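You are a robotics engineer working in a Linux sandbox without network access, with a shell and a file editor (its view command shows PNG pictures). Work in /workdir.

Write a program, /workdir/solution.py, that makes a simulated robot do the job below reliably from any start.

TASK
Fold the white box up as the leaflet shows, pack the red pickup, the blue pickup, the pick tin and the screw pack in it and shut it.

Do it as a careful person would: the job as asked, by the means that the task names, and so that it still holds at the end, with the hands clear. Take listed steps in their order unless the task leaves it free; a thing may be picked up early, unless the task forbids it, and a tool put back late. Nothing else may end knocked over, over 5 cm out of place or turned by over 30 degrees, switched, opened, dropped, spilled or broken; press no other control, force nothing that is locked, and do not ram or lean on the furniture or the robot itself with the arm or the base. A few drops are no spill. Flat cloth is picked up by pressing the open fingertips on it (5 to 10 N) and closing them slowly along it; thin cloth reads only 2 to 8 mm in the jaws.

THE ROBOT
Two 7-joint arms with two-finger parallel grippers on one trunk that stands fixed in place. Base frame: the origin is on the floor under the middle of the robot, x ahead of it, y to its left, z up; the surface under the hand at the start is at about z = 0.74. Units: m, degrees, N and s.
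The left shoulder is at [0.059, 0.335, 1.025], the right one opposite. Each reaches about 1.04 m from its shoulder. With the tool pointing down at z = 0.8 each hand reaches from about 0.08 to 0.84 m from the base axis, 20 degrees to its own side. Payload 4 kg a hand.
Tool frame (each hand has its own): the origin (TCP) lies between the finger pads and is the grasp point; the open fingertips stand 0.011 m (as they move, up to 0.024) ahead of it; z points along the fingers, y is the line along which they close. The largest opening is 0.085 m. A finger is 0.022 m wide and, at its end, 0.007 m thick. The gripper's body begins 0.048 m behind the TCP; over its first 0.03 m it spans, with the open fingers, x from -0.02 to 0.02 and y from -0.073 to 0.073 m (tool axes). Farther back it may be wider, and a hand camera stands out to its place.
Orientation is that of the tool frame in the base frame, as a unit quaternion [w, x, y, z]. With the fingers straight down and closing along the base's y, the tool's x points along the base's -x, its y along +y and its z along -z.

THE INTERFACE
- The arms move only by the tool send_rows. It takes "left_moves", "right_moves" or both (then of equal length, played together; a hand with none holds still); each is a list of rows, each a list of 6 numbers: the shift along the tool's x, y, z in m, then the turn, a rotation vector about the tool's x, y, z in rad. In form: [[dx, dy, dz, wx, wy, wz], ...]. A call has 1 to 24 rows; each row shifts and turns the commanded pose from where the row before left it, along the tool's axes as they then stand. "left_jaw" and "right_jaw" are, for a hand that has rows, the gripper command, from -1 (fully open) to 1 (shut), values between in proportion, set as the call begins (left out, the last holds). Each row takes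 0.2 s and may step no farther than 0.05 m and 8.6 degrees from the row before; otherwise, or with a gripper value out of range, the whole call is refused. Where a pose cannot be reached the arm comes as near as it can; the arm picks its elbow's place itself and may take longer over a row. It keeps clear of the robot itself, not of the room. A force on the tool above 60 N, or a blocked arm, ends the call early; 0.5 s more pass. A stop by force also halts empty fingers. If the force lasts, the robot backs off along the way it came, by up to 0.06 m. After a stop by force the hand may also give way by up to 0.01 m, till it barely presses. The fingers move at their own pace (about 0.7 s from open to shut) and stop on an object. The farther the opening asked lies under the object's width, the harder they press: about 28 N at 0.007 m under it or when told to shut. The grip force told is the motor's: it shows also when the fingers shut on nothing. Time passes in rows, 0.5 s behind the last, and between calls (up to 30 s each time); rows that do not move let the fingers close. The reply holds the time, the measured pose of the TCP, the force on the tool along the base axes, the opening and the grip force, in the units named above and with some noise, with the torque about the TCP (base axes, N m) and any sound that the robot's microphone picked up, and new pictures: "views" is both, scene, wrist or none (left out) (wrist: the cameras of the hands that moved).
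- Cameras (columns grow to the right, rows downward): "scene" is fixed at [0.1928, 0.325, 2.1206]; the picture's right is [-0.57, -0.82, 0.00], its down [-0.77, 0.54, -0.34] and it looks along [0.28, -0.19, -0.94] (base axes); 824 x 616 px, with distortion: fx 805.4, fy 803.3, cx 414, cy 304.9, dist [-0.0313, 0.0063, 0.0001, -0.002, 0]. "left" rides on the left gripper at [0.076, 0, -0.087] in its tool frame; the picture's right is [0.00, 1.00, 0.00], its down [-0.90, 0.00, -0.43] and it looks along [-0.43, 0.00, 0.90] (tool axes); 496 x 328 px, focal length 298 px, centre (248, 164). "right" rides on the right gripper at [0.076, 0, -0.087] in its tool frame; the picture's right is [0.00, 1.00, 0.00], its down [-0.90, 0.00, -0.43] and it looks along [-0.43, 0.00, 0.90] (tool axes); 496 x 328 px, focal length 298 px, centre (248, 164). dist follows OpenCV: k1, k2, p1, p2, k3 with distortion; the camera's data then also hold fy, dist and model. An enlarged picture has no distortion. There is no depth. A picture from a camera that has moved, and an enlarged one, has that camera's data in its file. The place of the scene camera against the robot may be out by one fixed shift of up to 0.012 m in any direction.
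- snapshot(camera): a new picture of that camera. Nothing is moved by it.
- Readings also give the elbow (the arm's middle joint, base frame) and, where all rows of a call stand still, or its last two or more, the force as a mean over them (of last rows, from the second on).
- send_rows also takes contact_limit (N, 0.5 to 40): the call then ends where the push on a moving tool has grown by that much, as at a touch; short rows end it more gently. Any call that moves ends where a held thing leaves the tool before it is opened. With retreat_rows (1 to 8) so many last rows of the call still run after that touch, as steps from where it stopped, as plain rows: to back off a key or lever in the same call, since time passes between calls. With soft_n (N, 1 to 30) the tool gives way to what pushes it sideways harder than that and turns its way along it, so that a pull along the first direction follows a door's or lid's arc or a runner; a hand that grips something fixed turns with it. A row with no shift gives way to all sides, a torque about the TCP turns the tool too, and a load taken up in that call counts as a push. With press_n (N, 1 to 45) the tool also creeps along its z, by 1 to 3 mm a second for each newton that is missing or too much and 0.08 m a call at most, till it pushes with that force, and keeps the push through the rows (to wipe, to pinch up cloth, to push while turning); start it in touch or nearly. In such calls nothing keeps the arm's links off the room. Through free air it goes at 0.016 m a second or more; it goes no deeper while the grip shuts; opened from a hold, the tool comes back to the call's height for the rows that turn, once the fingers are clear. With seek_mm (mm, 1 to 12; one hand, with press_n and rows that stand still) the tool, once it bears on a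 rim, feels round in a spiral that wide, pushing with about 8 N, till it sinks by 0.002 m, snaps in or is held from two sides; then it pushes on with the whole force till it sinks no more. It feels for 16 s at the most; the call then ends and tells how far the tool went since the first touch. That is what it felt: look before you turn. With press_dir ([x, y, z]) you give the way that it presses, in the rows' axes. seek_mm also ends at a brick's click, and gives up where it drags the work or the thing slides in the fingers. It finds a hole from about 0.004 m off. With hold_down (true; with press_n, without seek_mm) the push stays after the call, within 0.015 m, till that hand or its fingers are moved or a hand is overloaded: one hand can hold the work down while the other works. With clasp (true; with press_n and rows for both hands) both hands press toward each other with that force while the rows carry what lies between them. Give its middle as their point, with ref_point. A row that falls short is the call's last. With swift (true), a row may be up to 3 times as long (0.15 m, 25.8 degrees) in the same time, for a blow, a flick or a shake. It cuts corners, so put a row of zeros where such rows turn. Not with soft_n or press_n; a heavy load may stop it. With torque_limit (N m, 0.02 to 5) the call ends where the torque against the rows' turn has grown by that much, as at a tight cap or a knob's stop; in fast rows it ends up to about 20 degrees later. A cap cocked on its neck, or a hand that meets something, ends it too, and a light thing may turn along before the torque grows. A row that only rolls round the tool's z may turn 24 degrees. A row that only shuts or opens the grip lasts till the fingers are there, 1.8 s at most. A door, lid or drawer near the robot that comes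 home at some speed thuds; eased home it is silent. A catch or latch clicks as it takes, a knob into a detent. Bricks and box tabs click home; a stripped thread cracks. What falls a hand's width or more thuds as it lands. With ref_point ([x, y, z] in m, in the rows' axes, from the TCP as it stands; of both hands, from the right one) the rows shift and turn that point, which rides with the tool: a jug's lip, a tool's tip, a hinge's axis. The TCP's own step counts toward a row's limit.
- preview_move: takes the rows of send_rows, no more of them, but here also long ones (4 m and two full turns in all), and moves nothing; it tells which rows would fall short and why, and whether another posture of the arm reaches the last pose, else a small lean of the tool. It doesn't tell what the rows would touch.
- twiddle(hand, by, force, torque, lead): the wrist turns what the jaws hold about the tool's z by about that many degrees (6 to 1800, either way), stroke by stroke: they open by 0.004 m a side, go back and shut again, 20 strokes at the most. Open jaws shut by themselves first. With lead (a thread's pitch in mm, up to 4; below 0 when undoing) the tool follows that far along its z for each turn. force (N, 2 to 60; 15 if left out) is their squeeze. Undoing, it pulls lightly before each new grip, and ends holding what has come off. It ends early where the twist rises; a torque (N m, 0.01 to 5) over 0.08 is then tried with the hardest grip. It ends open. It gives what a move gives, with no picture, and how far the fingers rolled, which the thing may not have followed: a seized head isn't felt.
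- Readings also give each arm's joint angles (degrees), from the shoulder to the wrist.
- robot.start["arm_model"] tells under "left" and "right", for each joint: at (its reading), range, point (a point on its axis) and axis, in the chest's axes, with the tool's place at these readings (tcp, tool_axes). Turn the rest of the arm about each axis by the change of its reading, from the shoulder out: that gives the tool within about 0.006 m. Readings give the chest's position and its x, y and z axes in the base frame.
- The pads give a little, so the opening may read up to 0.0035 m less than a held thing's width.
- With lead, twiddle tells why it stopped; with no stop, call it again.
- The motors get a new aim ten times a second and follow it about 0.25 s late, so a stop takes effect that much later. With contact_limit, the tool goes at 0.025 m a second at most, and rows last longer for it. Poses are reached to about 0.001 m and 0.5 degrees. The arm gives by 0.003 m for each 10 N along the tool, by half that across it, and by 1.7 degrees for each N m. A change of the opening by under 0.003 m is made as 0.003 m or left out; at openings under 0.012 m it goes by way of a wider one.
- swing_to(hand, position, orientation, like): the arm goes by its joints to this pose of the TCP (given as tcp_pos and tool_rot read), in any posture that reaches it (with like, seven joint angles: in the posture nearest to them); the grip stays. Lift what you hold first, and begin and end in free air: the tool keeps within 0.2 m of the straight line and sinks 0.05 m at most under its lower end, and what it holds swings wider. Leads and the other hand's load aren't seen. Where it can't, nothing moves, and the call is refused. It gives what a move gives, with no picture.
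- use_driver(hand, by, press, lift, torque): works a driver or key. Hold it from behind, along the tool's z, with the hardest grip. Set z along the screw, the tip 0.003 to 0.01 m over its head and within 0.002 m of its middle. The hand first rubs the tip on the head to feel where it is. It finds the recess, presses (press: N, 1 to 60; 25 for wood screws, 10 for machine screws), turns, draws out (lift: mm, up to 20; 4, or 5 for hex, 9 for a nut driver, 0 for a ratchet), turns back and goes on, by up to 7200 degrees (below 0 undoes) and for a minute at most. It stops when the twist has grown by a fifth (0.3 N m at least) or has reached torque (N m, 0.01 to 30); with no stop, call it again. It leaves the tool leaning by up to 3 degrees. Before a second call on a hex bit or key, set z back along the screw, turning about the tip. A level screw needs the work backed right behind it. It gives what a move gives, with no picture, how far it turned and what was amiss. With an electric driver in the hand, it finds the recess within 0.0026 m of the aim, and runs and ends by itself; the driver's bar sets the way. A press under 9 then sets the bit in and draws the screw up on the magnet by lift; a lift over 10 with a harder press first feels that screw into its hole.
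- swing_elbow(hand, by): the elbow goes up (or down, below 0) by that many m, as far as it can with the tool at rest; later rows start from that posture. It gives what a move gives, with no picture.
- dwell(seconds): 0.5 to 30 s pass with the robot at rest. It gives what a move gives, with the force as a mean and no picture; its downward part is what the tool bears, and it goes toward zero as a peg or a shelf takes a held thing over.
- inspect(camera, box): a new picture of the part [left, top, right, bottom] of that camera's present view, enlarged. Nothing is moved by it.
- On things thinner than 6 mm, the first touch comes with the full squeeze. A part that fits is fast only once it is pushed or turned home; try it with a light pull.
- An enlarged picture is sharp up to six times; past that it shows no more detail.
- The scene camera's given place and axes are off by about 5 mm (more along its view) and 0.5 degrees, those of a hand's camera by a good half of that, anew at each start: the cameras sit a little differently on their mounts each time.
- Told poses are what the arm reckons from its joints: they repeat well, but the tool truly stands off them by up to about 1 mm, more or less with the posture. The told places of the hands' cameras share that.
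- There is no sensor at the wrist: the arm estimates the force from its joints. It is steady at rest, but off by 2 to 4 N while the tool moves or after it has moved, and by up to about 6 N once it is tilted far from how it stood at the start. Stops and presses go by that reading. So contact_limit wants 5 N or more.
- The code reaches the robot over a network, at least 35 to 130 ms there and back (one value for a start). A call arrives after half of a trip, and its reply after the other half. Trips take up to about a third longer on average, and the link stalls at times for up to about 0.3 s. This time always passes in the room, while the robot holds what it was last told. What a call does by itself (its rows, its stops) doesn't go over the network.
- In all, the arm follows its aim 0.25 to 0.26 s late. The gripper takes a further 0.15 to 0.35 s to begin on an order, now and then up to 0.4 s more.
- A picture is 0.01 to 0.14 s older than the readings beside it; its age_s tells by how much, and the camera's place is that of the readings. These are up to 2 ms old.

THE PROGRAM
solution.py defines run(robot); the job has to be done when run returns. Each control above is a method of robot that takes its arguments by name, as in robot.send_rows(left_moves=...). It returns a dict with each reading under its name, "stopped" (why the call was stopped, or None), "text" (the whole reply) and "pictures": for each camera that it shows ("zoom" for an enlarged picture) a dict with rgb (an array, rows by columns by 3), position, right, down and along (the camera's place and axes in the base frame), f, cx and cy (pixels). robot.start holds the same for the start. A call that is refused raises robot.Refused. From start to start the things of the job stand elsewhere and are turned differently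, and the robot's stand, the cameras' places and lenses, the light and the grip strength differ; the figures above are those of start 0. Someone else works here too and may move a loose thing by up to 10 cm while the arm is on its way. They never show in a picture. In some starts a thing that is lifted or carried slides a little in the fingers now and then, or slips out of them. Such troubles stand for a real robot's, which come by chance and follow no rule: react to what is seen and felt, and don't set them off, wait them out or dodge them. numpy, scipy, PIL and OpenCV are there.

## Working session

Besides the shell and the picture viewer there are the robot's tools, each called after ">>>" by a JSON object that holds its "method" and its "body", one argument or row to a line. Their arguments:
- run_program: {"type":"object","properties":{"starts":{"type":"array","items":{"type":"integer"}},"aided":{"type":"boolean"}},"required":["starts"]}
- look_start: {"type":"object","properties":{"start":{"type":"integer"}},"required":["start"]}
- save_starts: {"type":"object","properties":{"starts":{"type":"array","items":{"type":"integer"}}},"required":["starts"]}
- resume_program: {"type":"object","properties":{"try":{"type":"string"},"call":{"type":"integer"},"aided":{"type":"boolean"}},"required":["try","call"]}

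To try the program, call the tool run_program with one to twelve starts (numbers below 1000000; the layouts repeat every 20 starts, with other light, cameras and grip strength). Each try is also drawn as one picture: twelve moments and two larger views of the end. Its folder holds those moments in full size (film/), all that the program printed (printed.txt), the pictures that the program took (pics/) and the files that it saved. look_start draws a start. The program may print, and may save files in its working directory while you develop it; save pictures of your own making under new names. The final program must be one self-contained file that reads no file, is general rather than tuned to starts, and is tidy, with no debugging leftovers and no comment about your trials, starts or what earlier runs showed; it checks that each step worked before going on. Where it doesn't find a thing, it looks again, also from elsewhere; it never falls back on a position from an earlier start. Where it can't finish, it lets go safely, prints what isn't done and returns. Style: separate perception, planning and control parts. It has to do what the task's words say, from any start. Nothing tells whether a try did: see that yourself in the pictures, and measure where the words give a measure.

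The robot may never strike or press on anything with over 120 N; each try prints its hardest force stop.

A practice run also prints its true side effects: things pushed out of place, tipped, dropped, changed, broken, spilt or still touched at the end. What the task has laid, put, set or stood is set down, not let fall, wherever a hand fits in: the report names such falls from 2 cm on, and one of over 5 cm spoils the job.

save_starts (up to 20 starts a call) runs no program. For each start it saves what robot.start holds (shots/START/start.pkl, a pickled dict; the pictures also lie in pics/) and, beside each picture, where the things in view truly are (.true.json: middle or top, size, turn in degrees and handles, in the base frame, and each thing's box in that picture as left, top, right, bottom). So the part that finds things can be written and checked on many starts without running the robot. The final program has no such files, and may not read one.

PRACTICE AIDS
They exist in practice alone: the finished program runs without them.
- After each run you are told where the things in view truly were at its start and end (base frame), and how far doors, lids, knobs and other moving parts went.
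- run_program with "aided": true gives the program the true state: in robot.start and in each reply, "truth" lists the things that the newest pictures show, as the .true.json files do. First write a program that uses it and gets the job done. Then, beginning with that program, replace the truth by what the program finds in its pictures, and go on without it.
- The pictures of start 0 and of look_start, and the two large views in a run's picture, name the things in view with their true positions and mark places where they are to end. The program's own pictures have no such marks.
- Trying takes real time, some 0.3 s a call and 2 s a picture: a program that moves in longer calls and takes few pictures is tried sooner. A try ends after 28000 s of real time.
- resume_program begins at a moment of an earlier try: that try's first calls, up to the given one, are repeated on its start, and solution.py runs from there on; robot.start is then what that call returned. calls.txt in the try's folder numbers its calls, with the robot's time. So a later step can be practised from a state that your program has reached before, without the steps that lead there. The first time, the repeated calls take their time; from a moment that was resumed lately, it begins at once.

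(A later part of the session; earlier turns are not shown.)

```bash
cd /workdir && python3 tools/sides.py 068; ./ps 068.31 . 210 | sed -n '/roll_inner/,$p' | grep -v SAY | cut -c1-190
```

```text
068_start20 n 18N 0>0>-0 | n 19N 0>22>78 | f 25N 8>41>80 | FR -14N top=55 in=16 > fr=43 top=24
068_start21 n 19N 0>24>79 | f 21N 8>38>80 | FR -15N top=52 in=19 > fr=44 top=24
068_start22 n 16N 0>23>78 | f 22N 9>40>79 | FR -11N top=51 in=19 > fr=43 top=24
068_start23 n 22N 0>3>78 | f 19N 8>40>79 | FR -16N top=26 in=51 > fr=47 top=26
068_start24 n 21N 0>24>78 | f 20N 7>38>79 | FR -14N top=53 in=16 > fr=45 top=22
068_start25 n 21N 0>24>78 | f 24N 9>41>79 | FR -16N top=56 in=14 > fr=44 top=22
068_start26 n 17N 0>25>79 | f 22N 6>38>79 | FR -16N top=55 in=18 > fr=42 top=28
068_start27 n 17N 0>0>1 | n 20N 0>24>77 | f 22N 9>42>79 | FR -12N top=54 in=16 > fr=44 top=23
068_start28 n 18N 0>23>76 | f 27N 11>42>79 | FR -15N top=54 in=18 > fr=44 top=27
068_start29 n 18N 0>0>-1 | n 19N 0>21>78 | f 25N 8>39>80 | FR -15N top=54 in=16 > fr=46 top=20
068_start30 n 19N 0>23>79 | f 20N 8>38>79 | FR -16N top=56 in=16 > fr=44 top=25
068_start31 n 19N 0>0>-1 | n 24N 0>22>78 | f 23N 9>43>78 | FR -12N top=56 in=16 > fr=41 top=30
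208 roll_inner_wall:1604 l [-0 47 9] e[-1 -2 6] F[-5 -2 12] w0 
209 roll_inner_wall:1604 l [-0 47 9] e[-1 -2 17] F[-10 0 29] w0 
210 roll_inner_wall:1604 l [-0 47 9] e[-0 -2 17] F[-11 1 31] w0 
211 roll_inner_wall:1605 r [-39 -181 63] e[0 -0 0] F[1 1 2] w46 
212 roll_inner_wall:1606 r [-39 -104 77] e[1 -1 -0] F[-0 0 2] w46 nfe=82 ffe=82 fr=70 top=38
214 roll_inner_wall:1607 r [-39 -68 28] e[0 1 2] F[2 3 6] w47 ns=87 fs=87 nfe=90 ffe=90 fr=88 top=72 in=60
215 pinch_front:1612 r [-39 -63 24] e[0 0 2] F[1 -0 5] w36 top=77
216 pinch_front:1612 r [-39 -68 23] e[0 1 3] F[0 1 6] w27 fr=90 top=82 in=71
217 pinch_front:1612 r [-39 -72 22] e[0 2 3] F[-1 3 6] w24 g7 in=79
218 pinch_front:1612 r [-39 -73 22] e[0 2 2] F[2 3 4] w20 g8 top=76 in=92
219 pinch_front:1612 r [-39 -75 22] e[1 0 1] F[2 3 2] w13 top=69 in=109
220 pinch_front:1612 r [-39 -74 22] e[1 0 0] F[-2 2 5] w10 g43 in=112
221 pinch_front:1612 r [-39 -75 22] e[1 -1 1] F[-2 1 2] w9 g42 top=66
222 press_tabs_home:1618 r [-39 -74 22] e[1 -1 19] F[-10 -6 30] w9 g42 
223 press_tabs_home:1622 l [0 49 35] e[1 -1 -1] F[-0 -1 -2] w0 
224 press_tabs_home:1623 l [66 -72 62] e[0 0 0] F[0 -1 -1] w0 | ARMS190 
225 press_tabs_home:1626 l [66 -72 51] e[1 0 9] F[-4 1 9] w0 | ARMS192 
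226 press_tabs_home:1626 l [66 -72 51] e[1 -0 13] F[-6 2 15] w0 | ARMS192 top=69
227 press_tabs_home:1626 l [67 -72 50] e[1 -0 17] F[-8 4 20] w0 | ARMS194 in=110
228 press_tabs_home:1626 l [67 -72 50] e[2 -0 21] F[-9 4 25] w0 | ARMS194 top=72
229 press_tabs_home:1626 l [67 -72 50] e[2 -0 24] F[-10 5 29] w0 | ARMS195 in=106
230 press_tabs_home:1626 l [68 -73 49] e[2 -1 28] F[-12 6 34] w0 | ARMS197 top=79 in=101
231 press_tabs_home:1626 l [68 -73 49] e[0 0 0] F[-14 7 39] w0 | ARMS197 heard: click, click top=82 in=99
232 let_go:1883 l [658 58 61] e[0 0 0] F[-0 -2 -2] w0 | ARMS214 
233 let_go:1881 r [554 33 20] e[3 -0 17] F[-1 -0 -0] w29 | ARMS212 
234 let_go:1883 r [551 33 54] e[-0 -0 1] F[-1 1 -0] w29 | ARMS210 
235 let_go:1884 r [551 32 199] e[-1 -1 1] F[1 1 2] w29 
236 take_stock:1889 r [-29 -231 179] e[0 -1 -0] F[1 2 1] w29 
237 take_stock:1889 l [67 -47 229] e[1 -0 -0] F[1 -2 -1] w0 
240 take_stock:1889 l [-20 40 296] e[-0 0 -0] F[2 0 0] w85 
 FIT 242_take_stock moved [-4 -3 -2] fr=72 top=30 in=5 err [-8 -0 -1] true ns=89 fs=89 nfe=90 ffe=90 fr=90 top=81 in=98
245 roll_inner_wall:1604 l [0 49 17] e[1 -0 -0] F[-0 -1 -2] w0 
246 roll_inner_wall:1604 l [0 49 9] e[0 -0 6] F[-2 -0 9] w0 
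247 roll_inner_wall:1604 l [0 49 8] e[1 -0 22] F[-12 4 37] w0 
248 roll_inner_wall:1604 l [0 49 9] e[1 -0 17] F[-8 2 29] w0 
249 roll_inner_wall:1605 r [-40 -182 63] e[-1 -1 0] F[1 3 1] w46 
250 roll_inner_wall:1606 r [-40 -104 78] e[-1 -0 1] F[1 2 1] w46 
252 roll_inner_wall:1607 r [-41 -69 27] e[-1 -1 1] F[2 3 0] w46 
253 pinch_front:1612 r [-39 -64 23] e[0 -1 0] F[-1 -0 1] w36 
254 pinch_front:1612 r [-40 -70 21] e[-0 -0 1] F[1 2 1] w28 
255 pinch_front:1612 r [-40 -74 19] e[-0 0 0] F[1 1 1] w22 
256 pinch_front:1612 r [-39 -75 21] e[0 -1 1] F[1 2 2] w18 
257 pinch_front:1612 r [-39 -74 22] e[0 1 1] F[0 2 -0] w14 
258 pinch_front:1612 r [-39 -73 22] e[0 2 1] F[1 5 -1] w10 g43 top=78 in=102
259 pinch_front:1612 r [-40 -73 22] e[-0 1 0] F[0 3 0] w10 g44 
260 press_tabs_home:1618 r [-40 -73 21] e[-0 1 18] F[-8 -4 28] w10 g43 
261 press_tabs_home:1622 l [0 50 36] e[0 0 -0] F[0 -1 -2] w0 
262 press_tabs_home:1623 l [65 -70 61] e[-0 1 -0] F[1 -2 -1] w0 | ARMS188 
263 press_tabs_home:1626 l [65 -71 51] e[-0 -1 10] F[-3 1 12] w0 | ARMS189 
264 press_tabs_home:1626 l [66 -71 51] e[-0 -1 14] F[-5 3 18] w0 | ARMS190 
265 press_tabs_home:1626 l [66 -72 51] e[0 -1 18] F[-7 4 24] w0 | ARMS190 
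266 press_tabs_home:1626 l [66 -72 51] e[1 -1 22] F[-8 4 28] w0 | ARMS191 
267 press_tabs_home:1626 l [67 -72 51] e[1 -1 26] F[-11 5 34] w0 | ARMS192 
268 press_tabs_home:1626 l [67 -72 51] e[2 -1 30] F[-12 5 39] w0 | ARMS193 
269 press_tabs_home:1626 l [68 -72 51] e[0 0 0] F[-12 6 43] w0 | ARMS193 top=83 in=98
FAIL 4 Trouble('the left hand cannot follow its path') [('<lambda>', 2036), ('perform', 1900), ('fold_front', 1575), ('press_tabs_home', 1626), ('move', 1214), ('play', 1955), ('_play', 1297
270 let_go:1883 l [652 52 61] e[0 0 0] F[-0 -2 -1] w0 | ARMS211 
271 let_go:1881 r [547 33 21] e[2 1 18] F[1 1 1] w29 | ARMS209 
272 let_go:1883 r [544 31 54] e[-0 -1 1] F[-0 -1 0] w29 | ARMS208 
273 let_go:1884 r [543 31 200] e[-1 -0 1] F[0 -0 0] w29 
END call 273 t=610 real=621 ns=89 fs=89 nfe=90 ffe=90 fr=90 top=82 in=97
```

```bash
cd /workdir; ls; wc -l src/*.py
```

```text
__pycache__
dev
keep
mk
old
pics
pr
ps
runs
shots
sm
solution.py
src
start0
tools
  134 src/aid.py
  250 src/p0_models.py
  434 src/p1_perception.py
  473 src/p2_planning.py
  188 src/p3_control.py
  568 src/p4_job.py
 2047 total
```

```bash
cd /workdir; cat src/p3_control.py
```

```text
# --------------------------------------------------------------------------------------------
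# Control: moving the arms
# --------------------------------------------------------------------------------------------

class Arms:
    """Sends tool paths to the robot. Poses are given in `frame`, which is a pose on the bench."""

    MOST_ROWS = 24
    MOST_TURN = 8.0

    def __init__(self, robot):
        self.robot = robot
        self.reading = robot.start
        self.frame = np.eye(4)
        self.aims = {hand: tool_pose(self.reading, hand) for hand in HANDS}
        self.models = {hand: ArmModel(robot.start, hand) for hand in HANDS}
        self.clicks = 0

    def aim(self, hand):
        return inv(self.frame) @ self.aims[hand]

    def tip(self, hand):
        return apply(inv(self.frame) @ tool_pose(self.reading, hand), (0, 0, TIP))

    def width(self, hand):
        return self.reading[f'{hand}_width'] * 1000

    def force(self, hand):
        return self.frame[:3, :3].T @ self.reading[f'{hand}_wrist_force']

    def squeeze(self, hand):
        return self.reading[f'{hand}_finger_force']

    def take(self, reading):
        self.reading = reading
        self.clicks += sum(line.count('click') for line in reading['text'].splitlines() if 'heard' in line)

    def wait(self, seconds):
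        self.take(self.robot.dwell(seconds=seconds))

    def grip(self, hand, opening):
        self.move({hand: [self.aim(hand)] * 2}, openings={hand: opening})

    def nudge(self, hand, x=0, y=0, z=0, **options):
        return self.move({hand: shift(x, y, z) @ self.aim(hand)}, **options)

    def withdraw(self, hand, distance):
        self.move({hand: backed_off(self.aim(hand), distance)}, step=20)

    def move(self, paths, step=40, openings=None, touch=None):
        """Follow a pose or a list of poses with each hand named. True if it ended at a touch of `touch` N."""
        paths = {hand: [self.frame @ frame for frame in np.reshape(path, (-1, 4, 4))] for hand, path in paths.items()}
        rows = self._rows(paths, step)
        if not self._hands_clear(rows, openings or {}):
            raise Trouble('the hands would run into each other')
        return self._play(rows, openings or {}, touch)

    def travel(self, goals, height, openings=None):
        """Go to these poses through the air, one hand after the other, with the fingertips at `height` or above."""
        openings = openings or {}
        paths = {hand: transit(hand, self.aims[hand], self.frame @ goal, height) for hand, goal in goals.items()}
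        for order in (list(paths), list(paths)[::-1]):
            plan = {hand: [self.aims[hand]] * (len(paths[hand]) * place) + paths[hand] for place, hand in enumerate(order)}
            if self._hands_clear(self._rows(plan, 45), openings, 10):
                break
        else:
            raise Trouble("the hands are in each other's way")
        for hand in order:
            jaws = {hand: openings[hand]} if hand in openings else {}
            path = paths[hand]
            if hand == 'left':
                if norm(path[0][:3, 3] - self.aims[hand][:3, 3]) > 1:
                    self._play(self._rows({hand: path[:1]}, 45), {}, None)
                self._swing(hand, path[1:-1])
                path = path[-1:]
            self._play(self._rows({hand: path}, 45), jaws, None)

    def unwind(self, hand, goal):
        """Swing to a pose in the posture from which the wrist can make all the job's turns."""
        self._swing_to(hand, goal, self.models[hand].upright_posture(goal, HOME_POSTURE))

    def _swing(self, hand, path):
        """Go by the joints with the elbow up; left to itself, it strays toward the wall beside the bench."""
        way, swing = difference(self.aims[hand], path[-1])
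        stride = 1 if norm(way) > 300 or norm(swing) > 1.7 else 2 if norm(way) > 150 or norm(swing) > 0.6 else 4
        joints = np.array(self.reading[f'{hand}_joint angles'])
        for index, frame in enumerate(path, 1):
            joints = self.models[hand].upright_posture(frame, joints)
            if index % stride == 0:
                self._swing_to(hand, frame, joints)

    def _swing_to(self, hand, frame, joints):
        x, y, z, w = Rotation.from_matrix(frame[:3, :3]).as_quat()
        self.take(self.robot.swing_to(hand=hand, position=((frame[:3, 3] + (0, 0, BENCH_HEIGHT)) / 1000).tolist(),
                                      orientation=[w, x, y, z], like=joints.tolist()))
        if self.reading['stopped']:
            self._resume_from_stop({}, 0)
            raise Trouble(f"the arm was stopped ({self.reading['stopped']})")
        self.aims[hand] = frame

    def _rows(self, paths, step):
        """Both hands' paths cut into equally many short steps, beginning with their present aims."""
        rows = {hand: [self.aims[hand]] for hand in paths}
        for index in range(max(map(len, paths.values()))):
            legs = {hand: (rows[hand][-1], path[min(index, len(path) - 1)]) for hand, path in paths.items()}
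            count = max(max(norm(way) / step, np.degrees(norm(swing)) / self.MOST_TURN)
                        for way, swing in (difference(*leg) for leg in legs.values()))
            count = max(1, int(np.ceil(count - 1e-6)))
            for hand, leg in legs.items():
                rows[hand] += [blend(*leg, (k + 1) / count) for k in range(count)]
        return rows

    def _hands_clear(self, rows, openings, margin=-3):
        count = len(next(iter(rows.values())))
        gaps = []
        for index in sorted({0, *range(count - 1, 0, -max(1, count // 16))}):
            state = [(rows[hand][index] if hand in rows else tool_pose(self.reading, hand),
                      openings.get(hand, self.width(hand))) for hand in HANDS]
            gaps.append(hand_gap(*state[0], *state[1]))
        return min(gaps) >= min(margin, gaps[0] - 3, max(gaps[-1], 0) - 3)

    def _play(self, rows, openings, touch):
        count = len(next(iter(rows.values()))) - 1
        done = 0
        while done < count:
            last = min(count, done + self.MOST_ROWS)
            call = {f'{hand}_jaw': float(np.clip(1 - 2 * opening / FULL_OPENING, -1, 1)) for hand, opening in openings.items()}
            for hand, frames in rows.items():
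                frames = [self.aims[hand]] + frames[done + 1:last + 1]
                call[f'{hand}_moves'] = [np.concatenate(difference(a, b)) * (1e-3, 1e-3, 1e-3, 1, 1, 1)
                                         for a, b in zip(frames, frames[1:])]
                call[f'{hand}_moves'] = np.array(call[f'{hand}_moves']).tolist()
            if touch:
                call['contact_limit'] = touch
            self.take(self.robot.send_rows(**call))
            reason = self.reading['stopped']
            if not reason:
                self.aims.update({hand: frames[last] for hand, frames in rows.items()})
                self._check_tracking(rows)
                done = last
                continue
            number = re.search(r'row (\d+)', reason)
            done = min(last, done + int(number.group(1))) if number else last
            self._resume_from_stop(rows, done)
            if 'held thing' in reason:
                continue
            if touch and 'changed' in reason:
                return True
            raise Trouble(f'the arm was stopped ({reason})')
        return False

    def _resume_from_stop(self, rows, row):
        """A stop takes both hands' aims back to about where the hands are."""
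        for hand in HANDS:
            here = tool_pose(self.reading, hand)
            if hand in rows:
                start, end = rows[hand][row - 1:row + 1]
                way = end[:3, 3] - start[:3, 3]
                if norm(way) > 0.1:
                    here = blend(start, end, (here[:3, 3] - start[:3, 3]) @ way / (way @ way))
            self.aims[hand] = here

    def _check_tracking(self, hands):
        for hand in hands:
            way, swing = difference(self.aims[hand], tool_pose(self.reading, hand))
            if norm(way) > 30 or np.degrees(norm(swing)) > 7:
                self.aims[hand] = tool_pose(self.reading, hand)
                raise Trouble(f'the {hand} hand cannot follow its path')

    def touch_down(self, hand, depth):
        """Lower the fingertips till they touch something; their height then, or None."""
        return self.tip(hand)[2] if self.nudge(hand, z=-depth, step=2, touch=6) else None

    def press_down(self, hand, contact, force):
        """Push on what the fingers touch at the pose `contact`; the push stays till the hand is moved."""
        depth = force / 4.5
        for _ in range(2):
            self.move({hand: shift(z=-depth) @ contact}, step=4)
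            depth = np.clip(depth * force / max(self.force(hand)[2], 6), 3, 24)
        self.move({hand: shift(z=-depth) @ contact}, step=4)

    def lift_off(self, hand):
        """Take a hand that presses on the box's floor off it."""
        if self.tip(hand)[2] < 20:
            self.nudge(hand, z=45, step=10)
            self.aims[hand] = tool_pose(self.reading, hand)
```

```bash
cd /workdir; sed -n 1,300p src/p4_job.py
```

```text
# --------------------------------------------------------------------------------------------
# Control: the job, step by step
# --------------------------------------------------------------------------------------------

SHUT = 0.0
ATTEMPTS = 3
PICK_ATTEMPTS = 5
OVER_WALLS = 68.0   # the height at which things are carried into the box
PLAY = 5.5          # a thing may lie so far off its place in the box
CREASE_TIME = 5.0   # a fold keeps more of its angle when it is held for a few seconds
LOOK_SPIN = {'left': 180, 'right': -90}
SIDES = ('near_side', 'far_side')
FRONT_EARS = ('near_front_ear', 'far_front_ear')
BACK_EARS = ('far_back_ear', 'near_back_ear')
PARKED = {'left': tool((-20, 220, 260), attitude(180)), 'right': tool((-30, -230, 180), attitude(-90))}
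SURVEY_STATIONS = (   # for the left and the right camera: the point looked at, distance, spin and tilt
    (((400, 290, 0), 450, 180, 0), ((400, -130, 0), 450, -180, 0)),
    (((500, 260, 0), 480, 90, 0), ((500, 20, 0), 480, -90, -20)),
    (((560, 300, 0), 480, 0, 22), ((560, 0, 0), 480, 0, 22)))

Step = namedtuple('Step', 'name action hinges')


class Job:
    def __init__(self, robot):
        self.robot = robot
        self.arms = Arms(robot)
        self.cameras = {hand: Camera(robot.start['pictures'][hand]['rgb']) for hand in HANDS}
        self.bench = None
        self.carton = None
        self.items = {}     # the things still on the bench, with their poses
        self.held = None

    def steps(self):
        return [
            Step('find the box and the things', self.survey, ()),
            Step('lay the blank out with room around it', self.make_room, ()),
            Step('fold the sides up', self.fold_sides, SIDES),
            Step('fold the front ears in', self.fold_front_ears, FRONT_EARS),
            Step('raise the front wall and lock the inner wall', self.fold_front, ('front', 'top', 'inner')),
            Step('fold the back ears in', self.fold_back_ears, BACK_EARS),
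            Step('raise the back wall and fold the wings and the tuck flap', self.fold_lid, ('back', *PINCHES)),
            Step('pack the things', self.pack, ('back',)),
            Step('shut the lid', self.shut, ('back', 'lid', *PINCHES)),
        ]

    # Looking

    def view(self, hand):
        self.arms.wait(0.5)
        picture = self.robot.snapshot(camera=hand)['pictures'][hand]
        return View(self.cameras[hand], picture, self.arms.reading)

    def look(self, hand, target, distance, spin=None, tilt=0, height=200, others=None):
        goal = look_pose(target, distance, LOOK_SPIN[hand] if spin is None else spin, tilt)
        self.arms.travel({hand: goal, **(others or {})}, height, {hand: FULL_OPENING})
        return self.view(hand)

    def measure(self, hand, hinges=(), target=(0, 40, 0), distance=370, height=110, others=None):
        """Look at the box, from farther off if need be, and update its pose and these hinges' angles."""
        for farther, spin in ((0, 0), (70, 25), (110, -25)):
            view = self.look(hand, target, distance + farther, LOOK_SPIN[hand] + spin, height=height, others=others)
            if self.fit([view], hinges):
                self.arms.frame = self.carton.frame
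                return view
        raise Trouble('the box cannot be made out')

    def fit(self, views, hinges):
        return fit_carton(self.carton, views, hinges)

    @staticmethod
    def achieve(action, done, failure, attempts=ATTEMPTS):
        """Do something till it is done, a few times at most."""
        for attempt in range(attempts):
            if not done():
                action(attempt)
        if not done():
            raise Trouble(failure)

    def angle(self, name):
        return self.carton.angles[name]

    def survey(self):
        arms = self.arms
        arms.frame = np.eye(4)
        views = [self.view(hand) for hand in HANDS]
        arms.unwind('left', look_pose((520, 240, 0), 470, 0, 22))
        arms.unwind('right', look_pose((590, -150, 0), 490, 0, 28))
        views += [self.view(hand) for hand in HANDS]
        for left, right in SURVEY_STATIONS:
            arms.travel({'left': look_pose(*left), 'right': look_pose(*right)}, 280)
            views += [self.view(hand) for hand in HANDS]
            blank = find_blank(views[-6:])
            if blank is not None:
                break
        else:
            raise Trouble('the blank is not to be seen')
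        self.carton = Carton(blank)
        arms.frame = level_pose(*apply(blank, (0, 60, 0))[:2], 0)
        views.append(self.look('left', (0, 0, 0), 380, 90, height=250, others={'right': look_pose((0, -380, 0), 400, -180)}))
        views.append(self.view('right'))
        views.append(self.look('right', (-20, -150, 0), 380, -90, height=250, others={'left': look_pose((-20, 150, 0), 400, 180)}))
        views.append(self.view('left'))
        self.calibrate(views)
        for name in ITEMS:
            sightings = [frame for frame in (find_item(view, name) for view in views) if frame is not None]
            self.items[name] = sightings[-1] if sightings else self.search(name)
        self.bench = Bench(views, self.carton.frame, self.items)

    def calibrate(self, views):
        calibrate_cameras(self.carton, views)

    def search(self, name, near=None):
        """Look for a thing from several places, first around where it is expected."""
        self.arms.frame = np.eye(4)
        stations = [((x, y, 0), 420, -40, tilt) for x, y, tilt in
                    ((480, -120, 10), (700, -120, 30), (380, -250, 0), (540, 60, 25), (650, -300, 30))]
        if near is not None:
            tilt = np.clip((near[0] - 400) / 12, 0, 30)
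            stations[:0] = [(near, 300, -20, tilt + 10), (near, 340, -70, tilt)]
        for station in stations:
            view = self.look('right', *station, height=200)
            frame = find_item(view, name)
            if frame is not None:
                closer = find_item(view, name, frame[:3, 3], 80)
                return frame if closer is None else closer
        raise Trouble(f'the {name} is not to be seen')

    # Making room

    def make_room(self):
        site, in_way = choose_folding_site(self.bench, self.carton.frame, self.items)
        self.arms.frame = self.carton.frame
        if in_way:
            self.arms.travel({'left': PARKED['left']}, 200)
        for name in in_way:
            tray = apply(site @ shift(y=-70), TRAY_RIM)
            self.put_aside(name, [swept_by_blank(self.carton.frame, site), tray])
        self.arms.frame = site
        self.measure('left', others={'right': PARKED['right']}, height=180)

        def arrived():
            way, swing = difference(site, self.carton.frame)
            return norm(way) < 7 and np.degrees(norm(swing)) < 2.5

        self.achieve(lambda attempt: self.drag_blank(site, min(5 + 2 * attempt, 9)), arrived, 'the blank does not slide', 5)

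    def drag_blank(self, site, depth):
        """Press on both ends of the blank and slide it."""
        arms, start = self.arms, self.carton.frame
        arms.frame = np.eye(4)
        arms.travel({hand: drag_pose(hand, start, 10) for hand in HANDS}, 90, dict.fromkeys(HANDS, SHUT))
        arms.move({hand: drag_pose(hand, start, -depth) for hand in HANDS}, step=4)
        arms.move({hand: [drag_pose(hand, frame, -depth) for frame in slide_path(start, site)] for hand in HANDS}, step=8)
        arms.move({hand: drag_pose(hand, site, 15) for hand in HANDS}, step=5)
        self.carton.frame = arms.frame = site
        self.measure('left', others={'right': shift(z=100) @ inv(site) @ drag_pose('right', site, 0)})

    # Leaflet steps 2 to 5

    def fold_sides(self):
        for end, worker in (('near', 'right'), ('far', 'left')):
            name = f'{end}_side'
            self.achieve(lambda attempt: self.fold_side(end, worker, 17 + 3 * attempt),
                         lambda: self.angle(name) > 62, f'the {end} side does not stay up')

    def fold_side(self, end, worker, squeeze):
        arms, sign, holder = self.arms, ENDS[end], OTHER[worker]
        spot = (-sign * 38, -sign * 22)
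        edge = SIDE_HINGE + SIDE_HEIGHT + HALF_FINGER - 1
        arms.travel({worker: side_finger(sign, edge + 7, 8), holder: hold_pose(holder, spot, 8)}, 110, dict.fromkeys(HANDS, SHUT))
        z = arms.touch_down(worker, 14)
        z = 0 if z is None else z
        arms.press_down(holder, hold_pose(holder, spot), 36)
        if self.angle(f'{end}_side') < 12:
            held = arms.aim(holder)
            arms.move({worker: [side_arc(sign, edge, z, 0, 0), side_arc(sign, edge, z, 0, squeeze)],
                       holder: [held, shift(x=sign * 8) @ held]}, step=3)
            edge = sign * arms.tip(worker)[0]
            arms.move({worker: [side_arc(sign, edge, z, angle, squeeze) for angle in (*range(5, 41, 5), *[40] * 8)]}, step=3)
            arms.move({worker: [side_arc(sign, edge, z, 40, -6), side_finger(sign, edge + 6, z + 25),
                                side_finger(sign, edge + 6, z + 2)], holder: held}, step=10)
        arms.move({worker: side_sweep(sign, z, range(15, 46, 10))}, step=5)
        arms.move({worker: side_sweep(sign, z, range(57, 148, 10))}, step=7)
        arms.wait(CREASE_TIME)
        arms.move({worker: side_sweep(sign, z, (120, 100)) + [side_finger(sign, 118, 38), side_finger(sign, 118, 70)]}, step=10)
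        arms.lift_off(holder)
        self.carton.angles[f'{end}_side'] = 78
        self.measure('left', SIDES, others={'right': tool((-35, -150, 110), HOLD_ATTITUDE['right'])})

    def hold_floor(self):
        if self.arms.tip('left')[2] > 20:
            self.arms.travel({'left': hold_pose('left', (0, 50), 8)}, 110, {'left': SHUT})
        self.arms.press_down('left', hold_pose('left', (0, 50)), 30)

    def fold_front_ears(self):
        self.hold_floor()
        self.fold_ears(FRONT_EARS, 'right', 140, (0, -40, 0))

    def fold_ears(self, names, hand, overfold, target):
        def action(attempt):
            for name in names:
                if self.angle(name) < 66:
                    self.fold_ear(name, hand, overfold + 6 * attempt)
            self.measure(hand, names + SIDES, target, 330)

        self.achieve(action, lambda: min(map(self.angle, names)) >= 66, 'an ear does not stay folded in')

    def fold_ear(self, name, hand, overfold):
        end = name.split('_')[0]
        rotation = attitude(0, 20, -120) if hand == 'right' else attitude(180, 20, 90 + 30 * ENDS[end])
        side = min(self.angle(f'{end}_side') + 2, 90)
        self.arms.travel({hand: ear_finger(name, side, -5, rotation, 5)}, 75, {hand: SHUT})
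        self.arms.move({hand: [ear_finger(name, side, angle, rotation) for angle in np.linspace(0, overfold, 15)]}, step=8)
        self.arms.wait(CREASE_TIME)
        back = [ear_finger(name, side, angle, rotation) for angle in np.linspace(overfold - 15, 65, 5)]
        self.arms.move({hand: back + [shift(z=40) @ back[-1]]}, step=12)
        self.carton.angles[name] = 82

    def fold_front(self):
        arms = self.arms
        self.achieve(self.raise_front, lambda: self.angle('front') > 30, 'the front wall does not rise')
        if self.angle('front') > 80:
            return
        arms.clicks = 0
        self.roll_inner_wall()
        for attempt in range(ATTEMPTS + 1):
            if arms.clicks < 2 and self.pinch_front(ROLL_PINCHES[2 * (attempt > 0):]):
                self.press_tabs_home()
        arms.grip('right', 40)
        arms.move({'right': roller(-53, 80, 40)}, step=20)
        arms.lift_off('left')
        self.carton.angles.update(front=90, top=80, inner=100, near_side=89, far_side=89, near_front_ear=90, far_front_ear=90)
        self.measure('left', ('front',), others={'right': backed_off(TRAY_GRIP, 110)})
        if arms.clicks < 2 and self.angle('front') < 80:
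            raise Trouble('the tabs do not click home')

    def raise_front(self, attempt):
        arms = self.arms
        arms.travel({'right': front_arc(7, 0, -5.5)}, 90, {'right': SHUT})
        z = arms.touch_down('right', 13)
        z = 0.5 if z is None else z + 0.3
        self.hold_floor()
        more = 1.5 + 2 * attempt
        arms.move({'right': [front_arc(z, 0, -5.5), front_arc(z, 0, 8 + more)]}, step=3)
        stages = ((5, 9), (10, 9), (15, 9), (20, 9), (25, 12), (30, 16), *[(35, 20)] * 9)
        arms.move({'right': [front_arc(z, angle, squeeze + more) for angle, squeeze in stages]}, step=4)
        arms.move({'right': [front_arc(z, 35, -10), front_finger(-195, 40, 20), front_finger(-190, 15, 35)]}, step=10)
        arms.move({'right': [front_sweep(9, 35, 95), front_sweep(9, 35)]}, step=5)
        arms.move({'right': [front_sweep(angle, np.interp(angle, (20, 100), (35, 20))) for angle in np.linspace(15, 107, 24)]}, step=7)
        arms.wait(4)
        arms.move({'right': [front_sweep(angle, 25) for angle in range(100, 49, -10)] + [front_finger(-175, 80, 25)]}, step=20)
        self.carton.angles.update(front=45, top=26, inner=5)
        self.measure('right', ('front', 'top'), (0, -60, 0), 340, height=130)

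    def roll_inner_wall(self):
        arms, path = self.arms, roll_path()
        self.hold_floor()
        arms.travel({'right': roller(-160, 80, ROLL_OPENING, 25)}, 130, {'right': ROLL_OPENING})
        arms.move({'right': [roller(-140, 76, ROLL_OPENING, 25)] + path[:3]}, step=6)
        arms.move({'right': path[3:]}, step=4)

    def pinch_front(self, stages):
        """Squeeze the inner wall against the front wall; True if it lies flat on it."""
        for opening, z, lean in stages:
            self.arms.move({'right': [roll_pinch(opening, z, lean)] * 3}, step=4, openings={'right': opening})
        return self.arms.width('right') < 11.5

    def press_tabs_home(self):
        """The pinching hand pushes down, and the other presses on the wall's top till the tabs click."""
        arms = self.arms
        arms.move({'right': roll_pinch(SHUT, 7, 0)}, step=3)
        if arms.clicks < 2:
            y = arms.tip('right')[1] + 2.5
            aside = ridge_presser(y + 80, 80)
            arms.lift_off('left')
            arms.move({'left': [aside, ridge_presser(y, 62)]}, step=25)
            for z in range(42, 17, -4):
                if arms.clicks < 2 and arms.force('left')[2] < 44:
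                    arms.move({'left': ridge_presser(y, z)}, step=3)
            arms.move({'left': [ridge_presser(y, 66), aside]}, step=15)
        arms.move({'right': roll_pinch(SHUT, 25, 0)}, step=6)

    # Leaflet steps 6 to 8

    def grip_tray(self):
        arms = self.arms
        if arms.tip('right')[2] > 40:
            arms.travel({'right': backed_off(TRAY_GRIP, 80)}, 100, {'right': 30})
            arms.move({'right': TRAY_GRIP}, step=20)
            arms.grip('right', SHUT)
        if not 1 < arms.width('right') < 6:
            raise Trouble('the right hand has no hold on the tray')

    def fold_back_ears(self):
        arms = self.arms
        self.grip_tray()
        site = choose_packing_site(self.bench, self.carton.frame, self.items)
        arms.move({'right': inv(arms.frame) @ site @ TRAY_GRIP}, step=10)
```

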